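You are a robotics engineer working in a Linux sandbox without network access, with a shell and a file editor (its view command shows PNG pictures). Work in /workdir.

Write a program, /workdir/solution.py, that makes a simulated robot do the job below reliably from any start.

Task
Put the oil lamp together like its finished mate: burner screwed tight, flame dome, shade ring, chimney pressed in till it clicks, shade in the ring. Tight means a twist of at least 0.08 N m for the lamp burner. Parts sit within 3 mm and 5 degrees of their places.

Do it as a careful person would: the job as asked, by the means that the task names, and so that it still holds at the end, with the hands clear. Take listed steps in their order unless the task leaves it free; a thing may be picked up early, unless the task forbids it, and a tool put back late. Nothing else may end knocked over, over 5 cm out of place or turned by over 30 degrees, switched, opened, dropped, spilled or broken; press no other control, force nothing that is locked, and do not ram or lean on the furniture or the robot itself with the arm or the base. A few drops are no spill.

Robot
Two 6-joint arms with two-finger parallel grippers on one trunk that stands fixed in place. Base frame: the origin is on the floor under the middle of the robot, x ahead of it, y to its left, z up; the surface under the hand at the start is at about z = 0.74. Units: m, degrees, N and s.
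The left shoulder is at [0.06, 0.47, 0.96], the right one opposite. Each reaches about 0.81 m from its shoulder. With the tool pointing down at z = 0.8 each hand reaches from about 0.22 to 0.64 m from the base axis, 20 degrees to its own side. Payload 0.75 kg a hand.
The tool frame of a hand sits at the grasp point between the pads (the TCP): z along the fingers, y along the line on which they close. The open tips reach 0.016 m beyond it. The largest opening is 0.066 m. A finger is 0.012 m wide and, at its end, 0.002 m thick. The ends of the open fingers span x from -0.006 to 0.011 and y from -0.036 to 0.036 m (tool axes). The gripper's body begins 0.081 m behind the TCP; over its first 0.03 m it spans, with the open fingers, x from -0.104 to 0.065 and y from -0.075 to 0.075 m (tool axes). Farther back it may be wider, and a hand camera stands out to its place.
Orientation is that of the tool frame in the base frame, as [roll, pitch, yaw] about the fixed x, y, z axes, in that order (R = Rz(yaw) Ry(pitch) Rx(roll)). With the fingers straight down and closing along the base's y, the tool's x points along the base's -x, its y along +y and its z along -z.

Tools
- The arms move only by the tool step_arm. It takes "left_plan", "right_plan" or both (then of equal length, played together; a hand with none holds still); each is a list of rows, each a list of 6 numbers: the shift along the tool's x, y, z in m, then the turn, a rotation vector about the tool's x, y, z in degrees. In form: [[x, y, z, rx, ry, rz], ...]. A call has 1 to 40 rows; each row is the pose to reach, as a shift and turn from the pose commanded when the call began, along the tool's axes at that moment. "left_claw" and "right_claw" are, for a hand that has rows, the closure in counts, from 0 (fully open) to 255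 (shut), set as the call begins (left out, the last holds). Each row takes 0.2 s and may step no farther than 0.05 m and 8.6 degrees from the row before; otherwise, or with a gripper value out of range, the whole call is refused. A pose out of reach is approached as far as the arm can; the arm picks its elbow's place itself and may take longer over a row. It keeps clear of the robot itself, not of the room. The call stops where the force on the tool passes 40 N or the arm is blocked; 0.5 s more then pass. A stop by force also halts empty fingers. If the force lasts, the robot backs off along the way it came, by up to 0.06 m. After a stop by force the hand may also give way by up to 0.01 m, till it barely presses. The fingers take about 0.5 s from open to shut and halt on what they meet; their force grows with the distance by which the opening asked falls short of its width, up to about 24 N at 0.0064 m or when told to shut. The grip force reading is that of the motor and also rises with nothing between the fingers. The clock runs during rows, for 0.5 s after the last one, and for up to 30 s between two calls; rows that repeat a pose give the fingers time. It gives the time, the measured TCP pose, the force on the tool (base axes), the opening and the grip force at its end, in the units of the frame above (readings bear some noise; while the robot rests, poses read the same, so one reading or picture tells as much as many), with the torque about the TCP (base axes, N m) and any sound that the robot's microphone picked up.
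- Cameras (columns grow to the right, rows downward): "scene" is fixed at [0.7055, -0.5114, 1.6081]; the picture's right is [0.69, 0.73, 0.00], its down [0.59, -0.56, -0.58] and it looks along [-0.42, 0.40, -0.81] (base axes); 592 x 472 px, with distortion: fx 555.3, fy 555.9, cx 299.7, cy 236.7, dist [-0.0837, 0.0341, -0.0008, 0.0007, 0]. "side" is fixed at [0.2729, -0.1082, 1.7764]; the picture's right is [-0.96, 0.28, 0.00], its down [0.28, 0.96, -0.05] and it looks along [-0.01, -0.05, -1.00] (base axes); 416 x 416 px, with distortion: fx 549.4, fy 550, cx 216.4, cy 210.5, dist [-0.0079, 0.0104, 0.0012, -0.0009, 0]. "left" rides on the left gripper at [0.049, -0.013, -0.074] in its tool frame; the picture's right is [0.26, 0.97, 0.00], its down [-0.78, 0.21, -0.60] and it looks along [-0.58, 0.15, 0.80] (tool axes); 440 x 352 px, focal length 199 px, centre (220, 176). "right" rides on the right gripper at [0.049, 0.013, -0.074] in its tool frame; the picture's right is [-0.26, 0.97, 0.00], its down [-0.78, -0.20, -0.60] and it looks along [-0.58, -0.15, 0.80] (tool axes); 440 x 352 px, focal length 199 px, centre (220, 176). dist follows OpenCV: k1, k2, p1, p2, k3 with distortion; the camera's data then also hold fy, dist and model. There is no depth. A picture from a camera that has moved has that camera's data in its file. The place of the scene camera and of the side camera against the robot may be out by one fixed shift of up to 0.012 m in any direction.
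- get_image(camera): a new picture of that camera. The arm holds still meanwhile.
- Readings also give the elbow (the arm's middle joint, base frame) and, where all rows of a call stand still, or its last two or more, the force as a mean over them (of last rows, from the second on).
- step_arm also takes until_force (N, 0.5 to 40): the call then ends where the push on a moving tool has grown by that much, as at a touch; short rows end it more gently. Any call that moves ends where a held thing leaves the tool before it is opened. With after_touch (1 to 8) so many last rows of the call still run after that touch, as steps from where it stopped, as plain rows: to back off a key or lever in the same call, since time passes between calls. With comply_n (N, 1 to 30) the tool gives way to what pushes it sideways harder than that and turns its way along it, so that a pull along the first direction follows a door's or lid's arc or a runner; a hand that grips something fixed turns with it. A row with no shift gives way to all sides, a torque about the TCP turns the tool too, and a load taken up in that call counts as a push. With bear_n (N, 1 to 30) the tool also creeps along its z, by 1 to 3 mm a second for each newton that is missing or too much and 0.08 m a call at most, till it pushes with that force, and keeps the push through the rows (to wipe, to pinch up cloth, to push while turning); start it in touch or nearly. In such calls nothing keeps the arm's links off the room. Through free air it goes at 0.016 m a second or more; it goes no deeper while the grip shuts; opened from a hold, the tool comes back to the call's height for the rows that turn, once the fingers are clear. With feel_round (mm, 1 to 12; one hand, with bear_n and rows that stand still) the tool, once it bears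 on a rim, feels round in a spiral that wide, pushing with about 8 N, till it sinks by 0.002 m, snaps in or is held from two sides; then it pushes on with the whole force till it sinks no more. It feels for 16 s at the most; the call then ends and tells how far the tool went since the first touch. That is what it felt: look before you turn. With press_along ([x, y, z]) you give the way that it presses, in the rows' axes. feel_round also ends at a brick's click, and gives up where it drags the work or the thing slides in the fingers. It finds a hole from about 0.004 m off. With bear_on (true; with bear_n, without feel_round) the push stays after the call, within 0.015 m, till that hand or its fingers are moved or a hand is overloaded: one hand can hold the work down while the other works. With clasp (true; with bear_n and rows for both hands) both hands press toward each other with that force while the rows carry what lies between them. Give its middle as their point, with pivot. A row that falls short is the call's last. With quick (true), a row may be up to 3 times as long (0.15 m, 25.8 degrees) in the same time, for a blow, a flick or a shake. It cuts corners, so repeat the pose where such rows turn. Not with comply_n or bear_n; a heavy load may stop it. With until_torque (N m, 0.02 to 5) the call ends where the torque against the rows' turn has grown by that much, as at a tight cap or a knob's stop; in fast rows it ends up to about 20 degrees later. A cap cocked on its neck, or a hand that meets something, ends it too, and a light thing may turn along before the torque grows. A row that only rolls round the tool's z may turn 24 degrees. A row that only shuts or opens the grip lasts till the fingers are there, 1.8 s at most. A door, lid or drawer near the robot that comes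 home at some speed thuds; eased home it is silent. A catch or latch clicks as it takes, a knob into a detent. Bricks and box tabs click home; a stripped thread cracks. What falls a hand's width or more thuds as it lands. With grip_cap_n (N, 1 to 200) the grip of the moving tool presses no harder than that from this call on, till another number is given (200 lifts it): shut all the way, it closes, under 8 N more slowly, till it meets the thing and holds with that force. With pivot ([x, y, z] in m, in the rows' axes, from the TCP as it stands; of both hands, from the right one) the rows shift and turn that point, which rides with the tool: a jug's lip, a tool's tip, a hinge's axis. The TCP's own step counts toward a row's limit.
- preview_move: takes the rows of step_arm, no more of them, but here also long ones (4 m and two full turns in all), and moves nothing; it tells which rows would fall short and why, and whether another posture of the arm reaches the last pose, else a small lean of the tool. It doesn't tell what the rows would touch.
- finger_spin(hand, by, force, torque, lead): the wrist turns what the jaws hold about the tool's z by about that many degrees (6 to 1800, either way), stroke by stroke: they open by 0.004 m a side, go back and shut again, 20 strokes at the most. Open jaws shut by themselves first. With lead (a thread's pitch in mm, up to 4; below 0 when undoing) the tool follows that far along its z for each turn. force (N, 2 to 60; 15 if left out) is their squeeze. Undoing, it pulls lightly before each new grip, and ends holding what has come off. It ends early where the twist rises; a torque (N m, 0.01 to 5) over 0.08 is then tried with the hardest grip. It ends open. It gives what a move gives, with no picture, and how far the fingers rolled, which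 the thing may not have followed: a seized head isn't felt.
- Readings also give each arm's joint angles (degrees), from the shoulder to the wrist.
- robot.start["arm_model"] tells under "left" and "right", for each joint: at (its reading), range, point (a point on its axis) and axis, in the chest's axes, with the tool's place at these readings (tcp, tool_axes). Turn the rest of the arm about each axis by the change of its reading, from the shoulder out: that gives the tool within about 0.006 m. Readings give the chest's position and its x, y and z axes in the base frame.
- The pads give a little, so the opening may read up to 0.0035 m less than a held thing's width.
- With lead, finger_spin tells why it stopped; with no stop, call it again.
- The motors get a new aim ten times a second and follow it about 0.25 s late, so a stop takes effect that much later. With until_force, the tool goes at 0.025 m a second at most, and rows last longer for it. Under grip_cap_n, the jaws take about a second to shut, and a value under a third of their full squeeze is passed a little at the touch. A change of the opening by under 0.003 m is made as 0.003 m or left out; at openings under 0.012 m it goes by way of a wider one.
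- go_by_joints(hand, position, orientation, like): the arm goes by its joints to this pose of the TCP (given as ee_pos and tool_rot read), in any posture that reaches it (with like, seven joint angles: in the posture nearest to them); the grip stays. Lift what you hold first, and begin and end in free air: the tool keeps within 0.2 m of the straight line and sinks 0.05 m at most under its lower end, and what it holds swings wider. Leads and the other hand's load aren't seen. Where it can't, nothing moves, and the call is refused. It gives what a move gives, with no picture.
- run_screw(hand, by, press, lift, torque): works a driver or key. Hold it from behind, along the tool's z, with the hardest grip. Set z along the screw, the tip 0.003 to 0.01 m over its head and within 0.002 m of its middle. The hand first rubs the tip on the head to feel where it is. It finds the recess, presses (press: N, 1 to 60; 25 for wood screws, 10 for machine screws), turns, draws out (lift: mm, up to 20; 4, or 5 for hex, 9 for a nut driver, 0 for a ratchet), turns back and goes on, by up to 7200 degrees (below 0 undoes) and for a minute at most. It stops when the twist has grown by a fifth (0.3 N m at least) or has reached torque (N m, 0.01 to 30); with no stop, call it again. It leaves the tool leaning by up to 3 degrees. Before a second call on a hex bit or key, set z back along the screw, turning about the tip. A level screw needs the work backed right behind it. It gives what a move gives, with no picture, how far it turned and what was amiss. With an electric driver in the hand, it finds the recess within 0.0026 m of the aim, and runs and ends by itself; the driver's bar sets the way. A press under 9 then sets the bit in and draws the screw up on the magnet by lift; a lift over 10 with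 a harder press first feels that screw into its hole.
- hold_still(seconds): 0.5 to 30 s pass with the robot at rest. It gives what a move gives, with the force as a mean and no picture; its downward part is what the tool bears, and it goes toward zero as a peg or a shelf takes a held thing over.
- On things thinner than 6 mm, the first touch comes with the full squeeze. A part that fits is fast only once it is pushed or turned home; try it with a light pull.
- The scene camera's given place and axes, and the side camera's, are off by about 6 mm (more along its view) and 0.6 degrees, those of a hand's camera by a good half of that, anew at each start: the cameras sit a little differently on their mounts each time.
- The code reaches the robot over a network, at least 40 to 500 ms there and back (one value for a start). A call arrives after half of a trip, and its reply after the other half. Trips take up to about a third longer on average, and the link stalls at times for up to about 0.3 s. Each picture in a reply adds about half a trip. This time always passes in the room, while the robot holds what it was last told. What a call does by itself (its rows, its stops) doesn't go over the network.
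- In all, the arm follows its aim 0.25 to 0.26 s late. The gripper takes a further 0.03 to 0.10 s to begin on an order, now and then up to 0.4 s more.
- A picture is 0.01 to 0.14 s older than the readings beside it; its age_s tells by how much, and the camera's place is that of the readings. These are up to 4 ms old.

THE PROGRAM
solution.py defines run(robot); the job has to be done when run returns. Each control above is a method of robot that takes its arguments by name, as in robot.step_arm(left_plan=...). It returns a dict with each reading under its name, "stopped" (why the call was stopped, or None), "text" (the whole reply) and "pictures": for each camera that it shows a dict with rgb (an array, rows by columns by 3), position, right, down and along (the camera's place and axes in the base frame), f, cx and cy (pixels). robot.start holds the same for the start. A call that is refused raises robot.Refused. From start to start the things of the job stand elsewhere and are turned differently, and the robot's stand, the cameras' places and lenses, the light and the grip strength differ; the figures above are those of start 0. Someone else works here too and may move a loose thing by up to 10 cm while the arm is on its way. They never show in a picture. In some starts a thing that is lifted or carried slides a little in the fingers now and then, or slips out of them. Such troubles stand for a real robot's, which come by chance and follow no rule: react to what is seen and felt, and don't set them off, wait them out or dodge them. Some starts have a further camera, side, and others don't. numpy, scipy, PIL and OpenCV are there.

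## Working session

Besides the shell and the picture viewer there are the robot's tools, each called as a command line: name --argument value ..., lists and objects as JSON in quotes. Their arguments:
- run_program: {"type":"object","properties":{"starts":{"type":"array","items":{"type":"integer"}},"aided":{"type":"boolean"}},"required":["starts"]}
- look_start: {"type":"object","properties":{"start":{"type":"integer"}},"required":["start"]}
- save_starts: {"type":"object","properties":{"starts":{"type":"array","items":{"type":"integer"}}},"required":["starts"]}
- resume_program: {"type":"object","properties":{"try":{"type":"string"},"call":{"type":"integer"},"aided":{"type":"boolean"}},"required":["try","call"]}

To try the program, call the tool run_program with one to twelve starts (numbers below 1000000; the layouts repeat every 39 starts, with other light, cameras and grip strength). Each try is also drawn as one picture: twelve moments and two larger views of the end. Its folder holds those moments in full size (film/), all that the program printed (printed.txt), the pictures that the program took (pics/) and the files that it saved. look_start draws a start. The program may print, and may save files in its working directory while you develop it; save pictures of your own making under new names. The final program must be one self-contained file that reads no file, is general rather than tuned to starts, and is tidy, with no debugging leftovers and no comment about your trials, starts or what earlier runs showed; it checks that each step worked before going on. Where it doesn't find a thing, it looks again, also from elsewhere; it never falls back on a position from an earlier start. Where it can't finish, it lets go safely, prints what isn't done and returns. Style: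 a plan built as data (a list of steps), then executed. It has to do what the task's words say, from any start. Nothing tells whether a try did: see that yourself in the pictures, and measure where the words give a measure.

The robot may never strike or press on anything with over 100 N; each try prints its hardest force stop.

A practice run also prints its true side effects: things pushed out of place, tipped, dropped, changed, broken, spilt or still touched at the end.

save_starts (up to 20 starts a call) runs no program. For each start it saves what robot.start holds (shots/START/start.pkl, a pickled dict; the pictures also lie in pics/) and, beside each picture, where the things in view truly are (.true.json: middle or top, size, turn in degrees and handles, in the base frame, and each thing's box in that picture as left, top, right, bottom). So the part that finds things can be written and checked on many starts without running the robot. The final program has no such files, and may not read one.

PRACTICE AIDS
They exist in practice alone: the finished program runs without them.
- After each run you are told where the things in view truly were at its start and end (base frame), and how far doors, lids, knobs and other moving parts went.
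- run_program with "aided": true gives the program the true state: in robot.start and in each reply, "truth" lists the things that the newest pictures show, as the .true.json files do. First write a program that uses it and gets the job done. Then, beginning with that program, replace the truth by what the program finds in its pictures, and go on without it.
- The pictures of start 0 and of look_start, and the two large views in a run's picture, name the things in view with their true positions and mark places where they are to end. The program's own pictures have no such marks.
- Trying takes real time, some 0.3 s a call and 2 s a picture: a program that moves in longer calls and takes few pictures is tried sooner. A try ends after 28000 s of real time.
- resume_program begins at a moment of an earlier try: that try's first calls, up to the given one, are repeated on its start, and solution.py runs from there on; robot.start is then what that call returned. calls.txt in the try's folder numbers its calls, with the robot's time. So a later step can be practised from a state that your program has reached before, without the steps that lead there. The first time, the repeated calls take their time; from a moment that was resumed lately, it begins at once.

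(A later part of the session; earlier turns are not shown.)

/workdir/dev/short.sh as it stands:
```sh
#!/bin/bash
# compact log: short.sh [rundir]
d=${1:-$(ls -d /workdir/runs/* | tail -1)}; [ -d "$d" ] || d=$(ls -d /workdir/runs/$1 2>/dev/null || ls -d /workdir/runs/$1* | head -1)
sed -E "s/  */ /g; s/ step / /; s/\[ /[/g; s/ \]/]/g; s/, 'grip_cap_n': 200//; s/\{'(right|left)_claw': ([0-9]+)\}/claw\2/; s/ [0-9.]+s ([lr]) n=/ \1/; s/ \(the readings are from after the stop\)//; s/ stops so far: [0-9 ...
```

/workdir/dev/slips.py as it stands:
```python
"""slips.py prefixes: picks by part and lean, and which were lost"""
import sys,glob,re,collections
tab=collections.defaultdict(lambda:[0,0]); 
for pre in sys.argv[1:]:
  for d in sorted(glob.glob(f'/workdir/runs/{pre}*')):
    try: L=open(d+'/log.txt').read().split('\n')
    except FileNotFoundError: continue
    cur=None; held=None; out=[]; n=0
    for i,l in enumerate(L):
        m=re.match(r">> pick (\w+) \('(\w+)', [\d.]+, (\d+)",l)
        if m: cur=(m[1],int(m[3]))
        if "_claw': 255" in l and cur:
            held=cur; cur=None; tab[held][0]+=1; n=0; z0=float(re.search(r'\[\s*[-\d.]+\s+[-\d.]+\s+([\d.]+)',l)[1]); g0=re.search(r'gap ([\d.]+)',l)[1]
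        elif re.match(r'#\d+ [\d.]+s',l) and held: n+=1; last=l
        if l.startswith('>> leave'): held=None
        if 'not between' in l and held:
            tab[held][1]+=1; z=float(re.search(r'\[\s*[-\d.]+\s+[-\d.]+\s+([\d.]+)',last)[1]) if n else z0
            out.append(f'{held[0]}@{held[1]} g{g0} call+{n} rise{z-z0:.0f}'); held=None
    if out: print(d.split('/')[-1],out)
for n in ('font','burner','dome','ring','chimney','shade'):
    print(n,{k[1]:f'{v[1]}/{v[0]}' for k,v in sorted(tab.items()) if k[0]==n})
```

run_program --starts '[122,120,5,108,17,21,27,7,10,23]' --aided true

```text
start 122: the program ran to its end; ended at 729 s after 331 calls; force stops 0; side effects: none; picture: runs/049_start122/film.png
truly, at the start (base frame, m): china lamp font middle [0.468, -0.117, 0.788], turned -90.0 degrees; flame dome middle [0.529, 0.029, 0.753], turned 158.0 degrees; shade ring middle [0.489, 0.143, 0.744], turned -96.0 degrees; lamp shade middle [0.38, -0.236, 0.774], turned -160.0 degrees; lamp burner middle [0.611, -0.09, 0.76], turned -68.0 degrees; lamp chimney middle [0.578, -0.255, 0.76], turned -42.0 degrees; new idler wheel middle [0.358, 0.4, 0.745], turned -90.0 degrees; cracked idler wheel middle [0.448, 0.395, 0.745], turned -90.0 degrees; green scrap tray middle [0.563, 0.375, 0.751], turned -90.0 degrees; finished oil lamp middle [0.748, 0.03, 0.851], turned -120.0 degrees
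truly, at the end (base frame, m): china lamp font middle [0.346, -0.066, 0.788], turned -85.0 degrees; flame dome middle [0.346, -0.066, 0.868], turned 141.0 degrees; shade ring middle [0.346, -0.066, 0.853], turned -116.0 degrees; lamp shade middle [0.347, -0.065, 0.885], turned -176.0 degrees; lamp burner middle [0.351, -0.067, 0.849], turned -10.0 degrees; lamp chimney middle [0.346, -0.066, 0.908], turned 11.0 degrees; new idler wheel middle [0.358, 0.4, 0.745], turned -90.0 degrees; cracked idler wheel middle [0.448, 0.395, 0.745], turned -90.0 degrees
Trouble when I came to screw the burner tight: the burner is not between the fingers.
The lamp is put together.

start 120: the program ran to its end; ended at 441 s after 224 calls; force stops 0; side effects: none; picture: runs/049_start120/film.png
truly, at the start (base frame, m): china lamp font middle [0.401, -0.389, 0.788], turned 178.0 degrees; flame dome middle [0.335, -0.121, 0.753], turned -24.0 degrees; shade ring middle [0.409, 0.076, 0.744], turned -38.0 degrees; lamp shade middle [0.275, -0.385, 0.774], turned -94.0 degrees; lamp burner middle [0.396, -0.275, 0.76], turned 65.0 degrees; lamp chimney middle [0.476, -0.127, 0.76], turned -30.0 degrees; cracked idler wheel middle [0.398, 0.245, 0.745], turned -90.0 degrees; new idler wheel middle [0.308, 0.25, 0.745], turned -90.0 degrees; green scrap tray middle [0.513, 0.225, 0.751], turned -90.0 degrees; finished oil lamp middle [0.698, -0.12, 0.851], turned -120.0 degrees; tent card middle [0.678, 0.0, 0.765], turned -90.0 degrees
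truly, at the end (base frame, m): china lamp font middle [0.395, -0.398, 0.788], turned 167.0 degrees; flame dome middle [0.395, -0.399, 0.868], turned -116.0 degrees; shade ring middle [0.395, -0.398, 0.853], turned -105.0 degrees; lamp shade middle [0.395, -0.398, 0.885], turned -5.0 degrees; lamp chimney middle [0.395, -0.398, 0.908], turned 179.0 degrees; portable record player middle [0.428, 0.44, 0.796], turned -90.0 degrees; new idler wheel middle [0.308, 0.25, 0.745], turned -90.0 degrees; cracked idler wheel middle [0.398, 0.245, 0.745], turned -90.0 degrees
Trouble when I came to set the shade in the ring: there is no clear way for the arm.
The lamp is put together.

start 5: the program ran to its end; ended at 560 s after 310 calls; force stops 0; side effects: none; picture: runs/049_start5/film.png
truly, at the start (base frame, m): china lamp font middle [0.468, -0.117, 0.788], turned -90.0 degrees; flame dome middle [0.529, 0.029, 0.753], turned 158.0 degrees; shade ring middle [0.489, 0.143, 0.744], turned -96.0 degrees; lamp shade middle [0.38, -0.236, 0.774], turned -160.0 degrees; lamp burner middle [0.611, -0.09, 0.76], turned -68.0 degrees; lamp chimney middle [0.578, -0.255, 0.76], turned -42.0 degrees; new idler wheel middle [0.358, 0.4, 0.745], turned -90.0 degrees; cracked idler wheel middle [0.448, 0.395, 0.745], turned -90.0 degrees; finished oil lamp middle [0.748, 0.03, 0.851], turned -120.0 degrees; green scrap tray middle [0.563, 0.375, 0.751], turned -90.0 degrees
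truly, at the end (base frame, m): china lamp font middle [0.354, -0.063, 0.788], turned -81.0 degrees; flame dome middle [0.354, -0.063, 0.868], turned 139.0 degrees; shade ring middle [0.354, -0.063, 0.853], turned -122.0 degrees; lamp shade middle [0.354, -0.062, 0.885], turned -172.0 degrees; lamp burner middle [0.359, -0.063, 0.849], turned -4.0 degrees; lamp chimney middle [0.354, -0.063, 0.908], turned 0.0 degrees; new idler wheel middle [0.358, 0.4, 0.745], turned -90.0 degrees; cracked idler wheel middle [0.448, 0.395, 0.745], turned -90.0 degrees; portable record player middle [0.478, 0.59, 0.796], turned -90.0 degrees
The lamp is put together.

start 108: the program ran to its end; ended at 442 s after 252 calls; force stops 0; side effects: none; picture: runs/049_start108/film.png
truly, at the start (base frame, m): china lamp font middle [0.446, -0.174, 0.788], turned -148.0 degrees; flame dome middle [0.268, 0.017, 0.753], turned -40.0 degrees; shade ring middle [0.425, -0.013, 0.744], turned 174.0 degrees; lamp shade middle [0.326, -0.319, 0.774], turned 140.0 degrees; lamp burner middle [0.295, 0.123, 0.76], turned 95.0 degrees; lamp chimney middle [0.3, -0.081, 0.76], turned -159.0 degrees; cracked idler wheel middle [0.348, 0.345, 0.745], turned -90.0 degrees; green scrap tray middle [0.463, 0.325, 0.751], turned -90.0 degrees; new idler wheel middle [0.258, 0.35, 0.745], turned -90.0 degrees; finished oil lamp middle [0.648, -0.02, 0.851], turned -120.0 degrees; tent card middle [0.628, 0.1, 0.765], turned -90.0 degrees
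truly, at the end (base frame, m): china lamp font middle [0.438, -0.168, 0.788], turned -165.0 degrees; flame dome middle [0.438, -0.168, 0.868], turned -118.0 degrees; shade ring middle [0.438, -0.168, 0.853], turned 165.0 degrees; lamp shade middle [0.439, -0.167, 0.885], turned 118.0 degrees; lamp burner middle [0.433, -0.168, 0.849], turned 175.0 degrees; lamp chimney middle [0.438, -0.168, 0.908], turned -39.0 degrees; new idler wheel middle [0.258, 0.35, 0.745], turned -90.0 degrees; portable record player middle [0.378, 0.54, 0.796], turned -90.0 degrees; cracked idler wheel middle [0.348, 0.345, 0.745], turned -90.0 degrees; green scrap tray middle [0.463, 0.325, 0.751], turned -90.0 degrees
The lamp is put together.

start 17: the program ran to its end; ended at 697 s after 377 calls; force stops 0; side effects: none; picture: runs/049_start17/film.png
truly, at the start (base frame, m): china lamp font middle [0.498, -0.167, 0.788], turned 40.0 degrees; flame dome middle [0.362, -0.16, 0.753], turned 81.0 degrees; shade ring middle [0.532, 0.055, 0.744], turned -175.0 degrees; lamp shade middle [0.354, -0.076, 0.774], turned -1.0 degrees; lamp burner middle [0.384, 0.126, 0.76], turned 130.0 degrees; lamp chimney middle [0.361, -0.35, 0.76], turned 120.0 degrees; finished oil lamp middle [0.698, -0.07, 0.851], turned -120.0 degrees; new idler wheel middle [0.308, 0.3, 0.745], turned -90.0 degrees; cracked idler wheel middle [0.398, 0.295, 0.745], turned -90.0 degrees
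truly, at the end (base frame, m): china lamp font middle [0.477, -0.186, 0.788], turned 81.0 degrees; flame dome middle [0.477, -0.187, 0.868], turned 49.0 degrees; shade ring middle [0.477, -0.185, 0.853], turned 92.0 degrees; lamp shade middle [0.478, -0.185, 0.885], turned -39.0 degrees; lamp burner middle [0.473, -0.189, 0.849], turned -140.0 degrees; lamp chimney middle [0.477, -0.186, 0.908], turned -19.0 degrees; portable record player middle [0.428, 0.49, 0.796], turned -90.0 degrees; new idler wheel middle [0.308, 0.3, 0.745], turned -90.0 degrees; cracked idler wheel middle [0.398, 0.295, 0.745], turned -90.0 degrees
Trouble when I came to screw the burner tight: the burner is not where it was.
Trouble when I came to screw the burner tight: the burner is not between the fingers.
The lamp is put together.

start 21: the program ran to its end; ended at 548 s after 281 calls; force stops 0; side effects: none; picture: runs/049_start21/film.png
truly, at the start (base frame, m): china lamp font middle [0.462, -0.148, 0.788], turned -120.0 degrees; flame dome middle [0.585, -0.14, 0.753], turned -48.0 degrees; shade ring middle [0.521, 0.197, 0.744], turned 28.0 degrees; lamp shade middle [0.311, -0.057, 0.774], turned 84.0 degrees; lamp burner middle [0.438, 0.077, 0.76], turned -164.0 degrees; lamp chimney middle [0.323, 0.086, 0.76], turned 99.0 degrees; cracked idler wheel middle [0.398, 0.395, 0.745], turned -90.0 degrees; new idler wheel middle [0.308, 0.4, 0.745], turned -90.0 degrees; green scrap tray middle [0.513, 0.375, 0.751], turned -90.0 degrees; tent card middle [0.678, 0.15, 0.765], turned -90.0 degrees; finished oil lamp middle [0.698, 0.03, 0.851], turned -120.0 degrees
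truly, at the end (base frame, m): china lamp font middle [0.463, -0.152, 0.788], turned -118.0 degrees; flame dome middle [0.463, -0.152, 0.868], turned -80.0 degrees; shade ring middle [0.464, -0.152, 0.853], turned 58.0 degrees; lamp shade middle [0.464, -0.152, 0.885], turned 67.0 degrees; lamp burner middle [0.468, -0.15, 0.849], turned 24.0 degrees; lamp chimney middle [0.463, -0.152, 0.908], turned 92.0 degrees; new idler wheel middle [0.308, 0.4, 0.745], turned -90.0 degrees; cracked idler wheel middle [0.398, 0.395, 0.745], turned -90.0 degrees; portable record player middle [0.428, 0.59, 0.796], turned -90.0 degrees; green scrap tray middle [0.513, 0.375, 0.751], turned -90.0 degrees
The lamp is put together.

start 27: the program ran to its end; ended at 548 s after 311 calls; force stops 0; side effects: none; picture: runs/049_start27/film.png
truly, at the start (base frame, m): china lamp font middle [0.407, -0.128, 0.788], turned -176.0 degrees; flame dome middle [0.596, -0.079, 0.753], turned 13.0 degrees; shade ring middle [0.519, 0.125, 0.744], turned 150.0 degrees; lamp shade middle [0.393, -0.254, 0.774], turned -159.0 degrees; lamp burner middle [0.548, 0.001, 0.76], turned -134.0 degrees; lamp chimney middle [0.4, -0.023, 0.76], turned 22.0 degrees; new idler wheel middle [0.358, 0.35, 0.745], turned -90.0 degrees; cracked idler wheel middle [0.448, 0.345, 0.745], turned -90.0 degrees; green scrap tray middle [0.563, 0.325, 0.751], turned -90.0 degrees; finished oil lamp middle [0.748, -0.02, 0.851], turned -120.0 degrees
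truly, at the end (base frame, m): china lamp font middle [0.407, -0.13, 0.788], turned -178.0 degrees; flame dome middle [0.407, -0.13, 0.868], turned 14.0 degrees; shade ring middle [0.406, -0.131, 0.853], turned 58.0 degrees; lamp shade middle [0.407, -0.13, 0.885], turned 171.0 degrees; lamp burner middle [0.412, -0.13, 0.849], turned 8.0 degrees; lamp chimney middle [0.407, -0.13, 0.908], turned 99.0 degrees; new idler wheel middle [0.358, 0.35, 0.745], turned -90.0 degrees; portable record player middle [0.478, 0.54, 0.796], turned -90.0 degrees; cracked idler wheel middle [0.448, 0.345, 0.745], turned -90.0 degrees; turntable platter middle [0.418, 0.768, 0.76], turned -90.0 degrees
Trouble when I came to set the shade in the ring: the shade does not sit right.
The lamp is put together.

start 7: the program ran to its end; ended at 462 s after 261 calls; force stops 0; side effects: none; picture: runs/049_start7/film.png
truly, at the start (base frame, m): china lamp font middle [0.557, -0.243, 0.788], turned 40.0 degrees; flame dome middle [0.429, -0.244, 0.753], turned 129.0 degrees; shade ring middle [0.402, -0.031, 0.744], turned -81.0 degrees; lamp shade middle [0.308, -0.25, 0.774], turned -48.0 degrees; lamp burner middle [0.522, -0.068, 0.76], turned -19.0 degrees; lamp chimney middle [0.243, 0.015, 0.76], turned -11.0 degrees; finished oil lamp middle [0.648, 0.03, 0.851], turned -120.0 degrees; tent card middle [0.628, 0.15, 0.765], turned -90.0 degrees; green scrap tray middle [0.463, 0.375, 0.751], turned -90.0 degrees; cracked idler wheel middle [0.348, 0.395, 0.745], turned -90.0 degrees; new idler wheel middle [0.258, 0.4, 0.745], turned -90.0 degrees
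truly, at the end (base frame, m): china lamp font middle [0.546, -0.244, 0.788], turned 38.0 degrees; flame dome middle [0.546, -0.244, 0.868], turned 83.0 degrees; shade ring middle [0.547, -0.244, 0.853], turned -97.0 degrees; lamp shade middle [0.548, -0.244, 0.885], turned -103.0 degrees; lamp burner middle [0.546, -0.239, 0.849], turned 97.0 degrees; lamp chimney middle [0.546, -0.244, 0.908], turned 88.0 degrees; new idler wheel middle [0.258, 0.4, 0.745], turned -90.0 degrees; cracked idler wheel middle [0.348, 0.395, 0.745], turned -90.0 degrees; portable record player middle [0.378, 0.59, 0.796], turned -90.0 degrees; green scrap tray middle [0.463, 0.375, 0.751], turned -90.0 degrees
The lamp is put together.

start 10: the program ran to its end; ended at 555 s after 294 calls; force stops 0; side effects: none; picture: runs/049_start10/film.png
truly, at the start (base frame, m): china lamp font middle [0.385, -0.041, 0.788], turned 100.0 degrees; flame dome middle [0.461, 0.096, 0.753], turned 98.0 degrees; shade ring middle [0.383, 0.219, 0.744], turned 4.0 degrees; lamp shade middle [0.288, -0.203, 0.774], turned -153.0 degrees; lamp burner middle [0.235, 0.042, 0.76], turned 135.0 degrees; lamp chimney middle [0.434, -0.263, 0.76], turned -78.0 degrees; finished oil lamp middle [0.648, 0.03, 0.851], turned -120.0 degrees; cracked idler wheel middle [0.348, 0.395, 0.745], turned -90.0 degrees; new idler wheel middle [0.258, 0.4, 0.745], turned -90.0 degrees; green scrap tray middle [0.463, 0.375, 0.751], turned -90.0 degrees
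truly, at the end (base frame, m): china lamp font middle [0.378, -0.045, 0.788], turned 97.0 degrees; flame dome middle [0.379, -0.045, 0.868], turned 81.0 degrees; shade ring middle [0.378, -0.045, 0.853], turned 58.0 degrees; lamp shade middle [0.378, -0.046, 0.885], turned 173.0 degrees; lamp burner middle [0.382, -0.042, 0.849], turned 39.0 degrees; lamp chimney middle [0.378, -0.045, 0.908], turned 128.0 degrees; new idler wheel middle [0.258, 0.4, 0.745], turned -90.0 degrees; cracked idler wheel middle [0.348, 0.395, 0.745], turned -90.0 degrees; portable record player middle [0.378, 0.59, 0.796], turned -90.0 degrees; green scrap tray middle [0.463, 0.375, 0.751], turned -90.0 degrees; turntable platter middle [0.318, 0.818, 0.76], turned -90.0 degrees
Trouble when I came to press the chimney in till it clicks: the chimney is not where it was.
Trouble when I came to press the chimney in till it clicks: the chimney is not between the fingers.
The lamp is put together.

start 23: the program ran to its end; ended at 652 s after 318 calls; force stops 0; side effects: none; picture: runs/049_start23/film.png
truly, at the start (base frame, m): china lamp font middle [0.372, 0.054, 0.788], turned 82.0 degrees; flame dome middle [0.37, -0.266, 0.753], turned 138.0 degrees; shade ring middle [0.519, 0.028, 0.744], turned 45.0 degrees; lamp shade middle [0.448, -0.138, 0.774], turned -128.0 degrees; lamp burner middle [0.599, -0.19, 0.76], turned -179.0 degrees; lamp chimney middle [0.519, -0.284, 0.76], turned -76.0 degrees; new idler wheel middle [0.308, 0.3, 0.745], turned -90.0 degrees; cracked idler wheel middle [0.398, 0.295, 0.745], turned -90.0 degrees; green scrap tray middle [0.513, 0.275, 0.751], turned -90.0 degrees
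truly, at the end (base frame, m): china lamp font middle [0.327, 0.14, 0.788], turned 68.0 degrees; flame dome middle [0.327, 0.141, 0.868], turned 121.0 degrees; shade ring middle [0.328, 0.141, 0.853], turned 18.0 degrees; lamp shade middle [0.328, 0.141, 0.885], turned -73.0 degrees; lamp burner middle [0.331, 0.144, 0.849], turned 43.0 degrees; lamp chimney middle [0.327, 0.14, 0.908], turned -175.0 degrees; portable record player middle [0.428, 0.49, 0.796], turned -90.0 degrees; new idler wheel middle [0.308, 0.3, 0.745], turned -90.0 degrees; cracked idler wheel middle [0.398, 0.295, 0.745], turned -90.0 degrees; turntable platter middle [0.368, 0.718, 0.76], turned -90.0 degrees; green scrap tray middle [0.513, 0.275, 0.751], turned -90.0 degrees
Trouble when I came to stand the font within reach: the font is not where it was.
Trouble when I came to press the chimney in till it clicks: the chimney is not between the fingers.
The lamp is put together.
```

```bash
cd /workdir && python3 dev/slips.py 049; for r in 122 17; do echo == $r; dev/short.sh runs/049_start$r | grep -B14 -A6 "burner is not between" | cut -c1-200; done
```

```text
049_start10 ['chimney@67 g25.8 call+2 rise73']
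049_start122 ['burner@0 g46.5 call+2 rise127']
049_start23 ['chimney@67 g26.5 call+1 rise39']
font {10: '0/2'}
burner {0: '1/12', 10: '0/1', 20: '0/4', 30: '0/4'}
dome {10: '0/2', 20: '0/6', 30: '0/2'}
ring {20: '0/11', 30: '0/1'}
chimney {10: '0/9', 20: '0/1', 67: '2/4', 68: '0/5', 75: '0/2', 76: '0/1', 87: '0/1', 112: '0/1', 113: '0/2'}
shade {20: '0/11', 40: '0/1'}
== 122
#64 look right fo:1.00/0.2/0 bu:0.92/1.0/3 ri:0.95/1.0/2 do:1.00/1.0/0 | err fo[-2.3 1.3 0.] do[-1.8 -0.4 0.5] ri[-0.6 1.6 0.5] bu[-2.6 1.2 0.]
#65 r7 [495.2 -131.8 804.6] g66.1
 settle [0.57 0.21 0.44] [0.16 -0.23 0.16] q [38. 49. 62. -0. 69. -52.]
#66 look right bu:0.91/1.0/3 ri:0.95/1.0/0 do:1.00/1.0/0 | err do[-1.8 -0.5 0.5] ri[-0.5 1.6 0.5] bu[-2.6 1.2 0.]
#67 r8 [495.7 -131.1 766.3] g66.1
#68 r4 [495.9 -130.9 764.4] g66.1
#69 r5 [493.5 -132.3 765.] g66.1
 settle [-1.14 -0.66 1.1] [0.16 -0.21 -0.19] q [38. 52. 64. 0. 64. -52.]
#70 look right bu:0.83/1.0/2 ri:0.89/1.0/0 do:0.99/1.0/0 | err do[-1.8 -0.6 0.5] ri[-0.7 1.5 0.5] bu[-2.7 1. 0.]
#71 r3 claw255 [493.5 -132.9 765.8] g46.5
#72 look right bu:0.88/0.8/0 ri:0.90/1.0/0 do:1.00/1.0/0 | err do[-1.8 -0.6 0.5] ri[-0.7 1.5 0.5] bu[-2.4 0.6 -0.7]t0.6/1
#73 r8 [492.5 -133.9 803.9] g46.5
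#74 look right bu:0.91/0.8/0 ri:0.94/1.0/0 do:1.00/1.0/0 | err do[-1.8 -0.6 0.5] ri[-0.7 1.6 0.5] bu[-2.8 0.4 -0.6]t0.6/1
#75 r22 [454.2 -90.8 892.5] g0.0 heard: thud stopped in row 10 (right hand): the held thing left the tool
PRINT Trouble when I came to screw the burner tight: the burner is not between the fingers.
>> recover
#76 r3 claw31 [454.3 -90.7 892.4] g57.7
#77 r9 [455.5 -90.5 951.9] g57.7
#78 look right fo:0.98/0.7/1 ma:0.94/0.6/0 ri:0.95/0.6/0 do:0.93/1.0/0 | err fo[-1.6 0.4 0.] do[-1.8 -0.7 0.5] ri[-0.7 1.4 0.5]
search burner ['right'] True [0.65 0.45 0.41] ([0.511,-0.076,0.76],0) true tilt 0 [(0.65,0),(0.45,50),(0.41,50),(0.16,115),(0.13,115),(0.06,115)]
#79 189.0s go_b r n=0 [455.9 -90.1 955.] g57.7
== 17
>> regrip right
>> leave right burner font 0.008149288193339262
#114 r5 [495.4 -175.3 863.8] g39.1
 press 0 moved [-0.01 0.01 -0.08 0.01 0.12 -0.51] lag [-0.02 0.36 0.15 -0.01 0.14 -0.63]
#115 r3 claw0 [495.5 -174.7 864.6] g66.1
#116 r5 [498.5 -172.9 883.4] g66.1
#117 r15 [498.9 -172.5 887.2] g66.1
#118 look right fo:0.83/0.8/0 bu:0.81/1.0/7 ri:0.89/0.5/2 sh:0.89/0.6/0 do:0.97/1.0/0 | err fo[8.3 3.9 0.] do[9.9 1.5 0.5] ri[8. 1.2 0.5] sh[8.7 1.1 0.5] bu[9. 3.6 1.6]t1.9/0
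#119 277.2s go_b r n=0 [499.3 -171.8 887.6] g66.1
#120 r7 [491.7 -171.1 872.] g66.1
#121 r4 [492. -170.7 870.4] g66.1
#122 r3 [491. -171.1 869.5] g66.1
 settle [-0.06 0.44 0.58] [0.41 -0.31 -0.22] q [35. 43. 61. 1. 77. -154.]
#123 r3 claw255 [490.6 -169.5 872.4] g10.6
PRINT Trouble when I came to screw the burner tight: the burner is not between the fingers.
>> recover
#124 r3 claw31 [488.9 -166. 874.3] g57.4
#125 r9 [491.2 -169. 924.7] g57.8
#126 look right fo:0.88/1.0/18 ri:0.87/0.7/15 sh:0.92/0.6/3 do:0.89/1.0/1 | err fo[8.1 0.3 0.] do[9.8 1.5 0.5] ri[8. 1.1 0.5] sh[8.5 1.2 0.5]
search burner ['right'] False [0.05 -0.05 -0.11] true tilt 0 [(0.05,115),(-0.05,115),(-0.11,115),(-0.11,50),(-0.12,115),(-0.22,50)]
search_lamp burner True [0.93 0.93 0.93] [1.13 2.59 1.41] 2.3570297371196305
```

```bash
cd /workdir && echo == 120; dev/short.sh runs/049_start120 | grep -B10 -A22 "no clear way" | cut -c1-200; echo == 27; dev/short.sh runs/049_start27 | grep -B24 -A40 "does not sit right" | cut -c1-220
```

```text
== 120
 settle [-0.03 -0.27 0.23] [-0.19 0.04 0.49] q [38. 1. 142. -26. 48. 130.]
#182 look right sh:0.94/0.9/0 fo:0.96/0.5/0 | err fo[-1.6 -1.5 0.] sh[-0.6 -1.3 0.5]
#183 r6 [272.3 -383.1 818.6] g65.5
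#184 r3 [271.7 -383.9 817.1] g65.5
 settle [0.39 0.98 0.25] [0.24 -0.24 0.36] q [38. 4. 143. -27. 44. 132.]
#185 look right sh:0.88/0.9/0 fo:0.92/0.5/1 | err fo[-1.7 -1.5 0.] sh[-0.7 -1.2 0.5]
#186 r3 claw255 [271.2 -384. 816.7] g48.6
#187 look right sh:0.87/0.7/0 fo:0.94/0.5/1 | err fo[-1.8 -1.4 0.] sh[-1.2 -1.1 -0.4]t0.1/0
#188 r9 [270.9 -384.1 855.3] g48.6
#189 look right sh:0.84/0.7/0 fo:0.92/0.7/0 | err fo[-1.8 -1.4 0.] sh[-1.2 -0.9 -0.1]t0.1/0
PRINT Trouble when I came to set the shade in the ring: there is no clear way for the arm.
>> recover
#190 r3 claw255 [271.3 -383.8 855.8] g48.6
#191 r8 [269.5 -383.5 903.9] g48.6
#192 look right sh:0.80/0.7/2 fo:0.84/0.5/6 ri:0.73/0.3/2 bu:0.85/0.4/1 | err fo[-1.9 -1.4 0.] ri[-1.8 -1.4 -0.5]t0.3/0 sh[-0.7 -2.7 -1.4]t6.7/0 bu[-0.9 -1.5 1.1]t0.5/0
#193 r37 [384.1 -399. 1078.6] g48.6
#194 look right sh:0.74/0.7/0 ma:0.83/0.7/0 | err sh[0.1 -2. 0.1]t0.4/7
>> align right shade 0.124
#195 r8 [382.9 -398.4 1050.8] g48.6
#196 r5 [382.9 -399.2 1049.8] g48.6
#197 r4 [383.9 -399. 1049.9] g48.6
 settle [-0.62 -0.38 -0.91] [-0.24 0.04 0.19] q [11. -22. 118. 2. 58. -6.]
#198 look right sh:0.73/0.7/0 ma:0.89/0.4/0 | err sh[0.5 -1.8 -0.8]t0.3/6
#199 look scene ms:0.97/0.9/0 ma:0.92/0.6/0 sh:0.90/0.7/5 fo:0.90/0.9/0 ri:0.85/0.7/2 bu:0.67/0.5/0 ch:0.86/0.5/1 | err fo[-1.6 -1.6 0.] ri[-1.5 -1.6 -0.5]t0.3/0 sh[0.5 -2.1 -0.9]t0.7/6 bu[-0.6 -1.7 1
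#200 look side sh:0.99/0.4/2 ms:0.98/0.9/1 ma:0.60/0.5/0 fo:0.85/0.7/0 ri:0.88/0.6/1 | err fo[-1.6 -1.6 0.] ri[-1.5 -1.6 -0.5]t0.3/0 sh[0.5 -1.9 -0.9]t0.9/6
>> align right shade 0.016
#201 r13 [384.9 -399.6 943.1] g48.6
#202 r5 [385.4 -401.9 942.] g48.6
#203 r5 [385.3 -401.3 942.1] g48.6
 settle [-0.78 -0.54 -0.95] [0.2 0.1 -0.39] q [11. -14. 133. 3. 36. -7.]
#204 look right sh:0.77/0.5/2 ch!:0.30/0.5/-1 | err sh[0. -1.3 -0.]t0.8/5
#205 look scene ms:0.97/0.9/0 ma:0.92/0.6/0 sh:0.90/0.7/1 fo:0.91/0.8/0 ri:0.96/0.3/0 ch:0.91/0.2/0 | err fo[-1.7 -1.6 0.] ri[-1.6 -1.6 -0.5]t0.3/0 sh[0.2 -1.4 0.]t0.6/5 ch[-1.7 -1.6 0.1]t0.0/0
#206 look side ms:0.98/0.9/0 sh:0.97/0.4/1 ma:0.55/0.5/0 fo:0.95/0.6/0 | err fo[-1.7 -1.6 0.] sh[0.3 -1. 0.2]t0.5/5
== 27
#233 look scene sh:0.90/0.7/1 ms:0.85/0.8/0 ma:0.91/0.7/0 fo:0.92/0.8/0 ri:0.83/0.7/1 bu:0.76/0.5/0 ch:0.74/0.5/0 | err fo[-2.1 0. 0.1] ri[-1.9 0.2 -0.4]t0.1/0 sh[-1.7 -0. 0.2]t0.5/0 bu[-1.9 0.8 0.8]t0.2/0 ch[-2.1 -0.3 0
#234 look side sh:0.98/0.4/1 fo:0.96/0.6/0 ms:0.77/0.8/1 ma:0.95/0.7/1 ri:0.84/0.5/1 | err fo[-2. -0.2 0.1] ri[-1.9 0. -0.4]t0.1/0 sh[-1.8 0.1 0.1]t0.3/0
>> align right shade 0.016
#235 r13 [405.2 -129.1 944.1] g49.2
#236 r4 [405.4 -129. 942.8] g49.2
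 settle [-0.53 0.47 -0.25] [0.06 0.29 -0.25] q [45. 14. 96. -0. 49. 0.]
#237 look right sh:0.80/0.5/0 ch:0.82/0.5/1 ms:0.92/0.4/1 ma:0.84/0.2/1 | err sh[-2. -0.6 -0.3]t0.0/0 ch[-2.1 -0.5 0.1]t0.2/0
MARK offered shade 237
>> sink right shade 0
#238 r8 [407.1 -128.7 927.4] g49.1
 misfit [2.54 1.77 0.17] 0.8
>> leave right shade font
#239 r5 [406.9 -128.8 927.4] g49.1
 press 0 moved [0.01 0.01 -0.02 -0.01 0.12 0.01] lag [0.03 0.29 0.03 -0.13 -0.11 0.04]
#240 r3 claw0 [406.8 -128.6 927.6] g66.0
#241 r10 [406.5 -128.9 991.2] g66.0
#242 look right sh:0.78/0.6/2 ms:0.89/0.6/1 ch!:0.34/0.7/-1 ma:0.77/0.8/1 | err sh[-2.7 -1. -0.9]t4.3/0
>> inspect shade
#243 r3 claw0 [406.7 -128.9 991.8] g66.0
#244 r20 [321.6 -185.9 927.] g66.0
#245 look right sh:0.73/0.8/3 fo:0.94/0.8/2 ri:0.96/0.2/1 ms:0.94/0.9/2 ma:1.00/0.5/2 ch:0.96/0.6/2 | err fo[-1.3 -0.2 0.1] ri[-2.2 -0. -0.4]t0.1/0 sh[-4.3 -2.2 -0.6]t5.0/0 ch[-1.4 -0.4 0.2]t0.2/0
#246 look scene ms:0.86/0.9/0 ma:0.92/0.7/0 sh:0.88/0.6/2 fo:0.94/0.7/0 ch!:0.02/0.5/-1 | err fo[-1.4 -0.1 0.1] sh[-3.8 -1.9 -0.7]t4.6/0
#247 look side sh:0.91/0.9/1 fo:0.94/0.5/0 ms:0.79/0.8/1 ma:0.93/0.7/0 ch!:0.00/0.5/-1 | err fo[-1.5 -0.1 0.1] sh[-3.8 -1.7 -0.7]t4.6/0
 inspected burner[0.26 0.22 0.16] dome[0.19 -0.02 0.12] ring[0.23 -0.15 0.05] chimney[0.17 0.03 0.17] shade[2.15 0.24 4.57]
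PRINT Trouble when I came to set the shade in the ring: the shade does not sit right.
>> recover
#248 r3 claw0 [321.5 -185.9 925.9] g66.0
#249 r9 [321.2 -186.3 976.6] g66.0
#250 look right sh:0.89/0.6/1 fo:0.93/0.8/0 ri:0.53/0.2/1 ms:0.86/0.9/1 ma:0.84/1.0/1 ch:0.92/0.5/1 | err fo[-1.4 -0.2 0.1] ri[-2.2 0. -0.4]t0.1/0 sh[-3.9 -1.7 -0.8]t4.6/0 ch[-1.4 -0.4 0.2]t0.2/0
>> pick shade ('right',0.15,20,[45.0,9.0,95.0,0.0,51.0,-2.0])
#251 r3 claw0 [321.2 -185.9 977.2] g66.0
#252 r12 [402.2 -132.5 993.1] g66.0
#253 look right sh:0.75/0.6/1 ms:0.83/0.6/1 ch:0.71/0.7/1 ma:0.79/0.6/1 | err sh[-3.8 -1.5 -0.9]t4.6/0 ch[-1.5 -0.4 0.3]t0.2/0
#254 r9 [403. -131.5 946.2] g66.0
 settle [-0.01 0.45 1.88] [0.45 -0.07 0.01] q [45. 11. 101. 0. 43. -2.]
#255 look right sh:0.84/0.6/0 ch:0.77/0.6/1 ms:0.93/0.6/1 ma:0.92/0.7/1 | err sh[-3.8 -1.4 -1.]t4.5/0 ch[-1.7 -0.5 0.3]t0.2/0
#256 r6 [402.8 -131.7 928.1] g66.0
#257 r2 [402.7 -131.7 927.5] g66.0
 settle [-0.09 0.11 0.36] [-0.02 -0.19 -0.1] q [45. 13. 103. -0. 40. -2.]
#258 look right sh:0.79/0.6/1 ch:0.80/0.6/0 ms:0.91/0.4/1 ma:0.87/0.6/1 | err sh[-3.9 -1.4 -1.]t4.5/0 ch[-1.8 -0.5 0.3]t0.2/0
#259 r3 claw255 [403.1 -131.1 926.7] g49.1
#260 look right sh:0.88/0.5/0 ch:0.79/0.6/1 ms:1.00/0.2/1 ma:0.94/0.3/1 | err sh[-3. -1.2 -0.3]t4.4/0 ch[-1.8 -0.6 0.3]t0.2/0
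#261 r15 [402.9 -131.5 1055.2] g49.1
#262 look right sh:0.72/0.7/0 ms:0.85/0.2/0 | err sh[-3.9 -0.5 -1.]t4.3/0
#263 r5 [407.1 -131.3 1074.4] g49.1
#264 look right sh:0.72/0.7/0 ms:0.90/0.3/0 | err sh[-3.8 -0.8 -0.8]t0.4/5
>> align right shade 0.124
#265 r7 [407.5 -131.3 1051.9] g49.1
 settle [0.15 -0.64 0.52] [-0.23 0.03 0.19] q [44. 11. 80. 2. 69. -4.]
#266 look right sh:0.72/0.7/0 ms:0.83/0.4/0 | err sh[-3.5 -0.7 -1.3]t0.2/5
#267 look scene sh:0.89/0.7/1 ms:0.87/0.9/0 ma:0.90/0.7/0 fo:0.96/0.8/0 ri:0.83/0.7/1 bu:0.68/0.5/0 ch:0.74/0.5/1 | err fo[-1.7 -0.1 0.1] ri[-1.5 0. -0.4]t0.0/0 sh[-4.3 -0.6 -1.4]t0.5/5 bu[-1.5 0.6 0.8]t0.2/0 ch[-1.9 -0.
#268 look side sh:0.89/0.4/1 fo:0.98/0.6/0 ms:0.77/0.8/0 ma:0.93/0.7/0 ri:0.86/0.5/1 ch:0.86/0.2/0 | err fo[-1.7 -0.2 0.1] ri[-1.5 -0. -0.4]t0.1/0 sh[-3.1 -0.6 -1.5]t0.6/4 ch[-1.9 -0.5 0.3]t0.2/0
>> align right shade 0.016
#269 r13 [405.5 -129.9 944.4] g49.1
#270 r5 [405.1 -130.5 942.2] g49.1
#271 r4 [405.7 -130.2 941.8] g49.1
 settle [-1.19 0.43 -1.65] [-0.17 0.08 0.33] q [44. 14. 97. 2. 48. -5.]
#272 look right sh:0.85/0.5/1 ch:0.81/0.5/1 ms:0.95/0.4/0 ma:0.86/0.4/0 | err sh[-3.4 -0.3 -0.3]t0.5/4 ch[-2. -0.5 0.3]t0.2/0
MARK offered shade 272
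>> sink right shade 0
#273 r8 [408.5 -129.4 928.3] g49.1
 misfit [2.81 2.15 0.73] 0.7
>> leave right shade font
#274 r5 [408.4 -129.6 928.2] g49.1
 press 0 moved [-0.05 -0.04 -0.02 0.04 0.11 0.] lag [-0.02 0.24 0.01 0.04 -0.12 0.]
```

```bash
cd /workdir && python3 dev/mk.py final && rm -rf src_ctx10 && cp -r src src_ctx10 && diff runs/048_start122/solution.py solution.py; awk 'length>120' solution.py | wc -l
```

```text
1226c1226
<     height: float           # of the fingertips on its axis
---
>     height: float           # on its axis, at which the fingers take it
1232a1233
>     depth: float = 0.0      # behind the fingertips, at which the pads meet it if it is held by a thin flange
1237c1238
<     'burner': Hold(0.007, (0.035, 0.051), OPEN, (0,), (0.011,), (0.026,)),
---
>     'burner': Hold(0.016, (0.035, 0.051), OPEN, (0,), (0.011,), (0.026,), depth=0.009),
1271,1272c1272,1274
<     axes = spin(Z, turn) @ spin(Y, 180 - lean)
<     return pose(Z * (HOLDS[name].height + 0.003 * np.sin(np.radians(lean))) - axes @ FINGERTIP, axes)
---
>     hold, axes = HOLDS[name], spin(Z, turn) @ spin(Y, 180 - lean)
>     height = hold.height if hold.depth else hold.height + 0.003 * np.sin(np.radians(lean))
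>     return pose(Z * height - axes @ (FINGERTIP - Z * hold.depth), axes)
0
```

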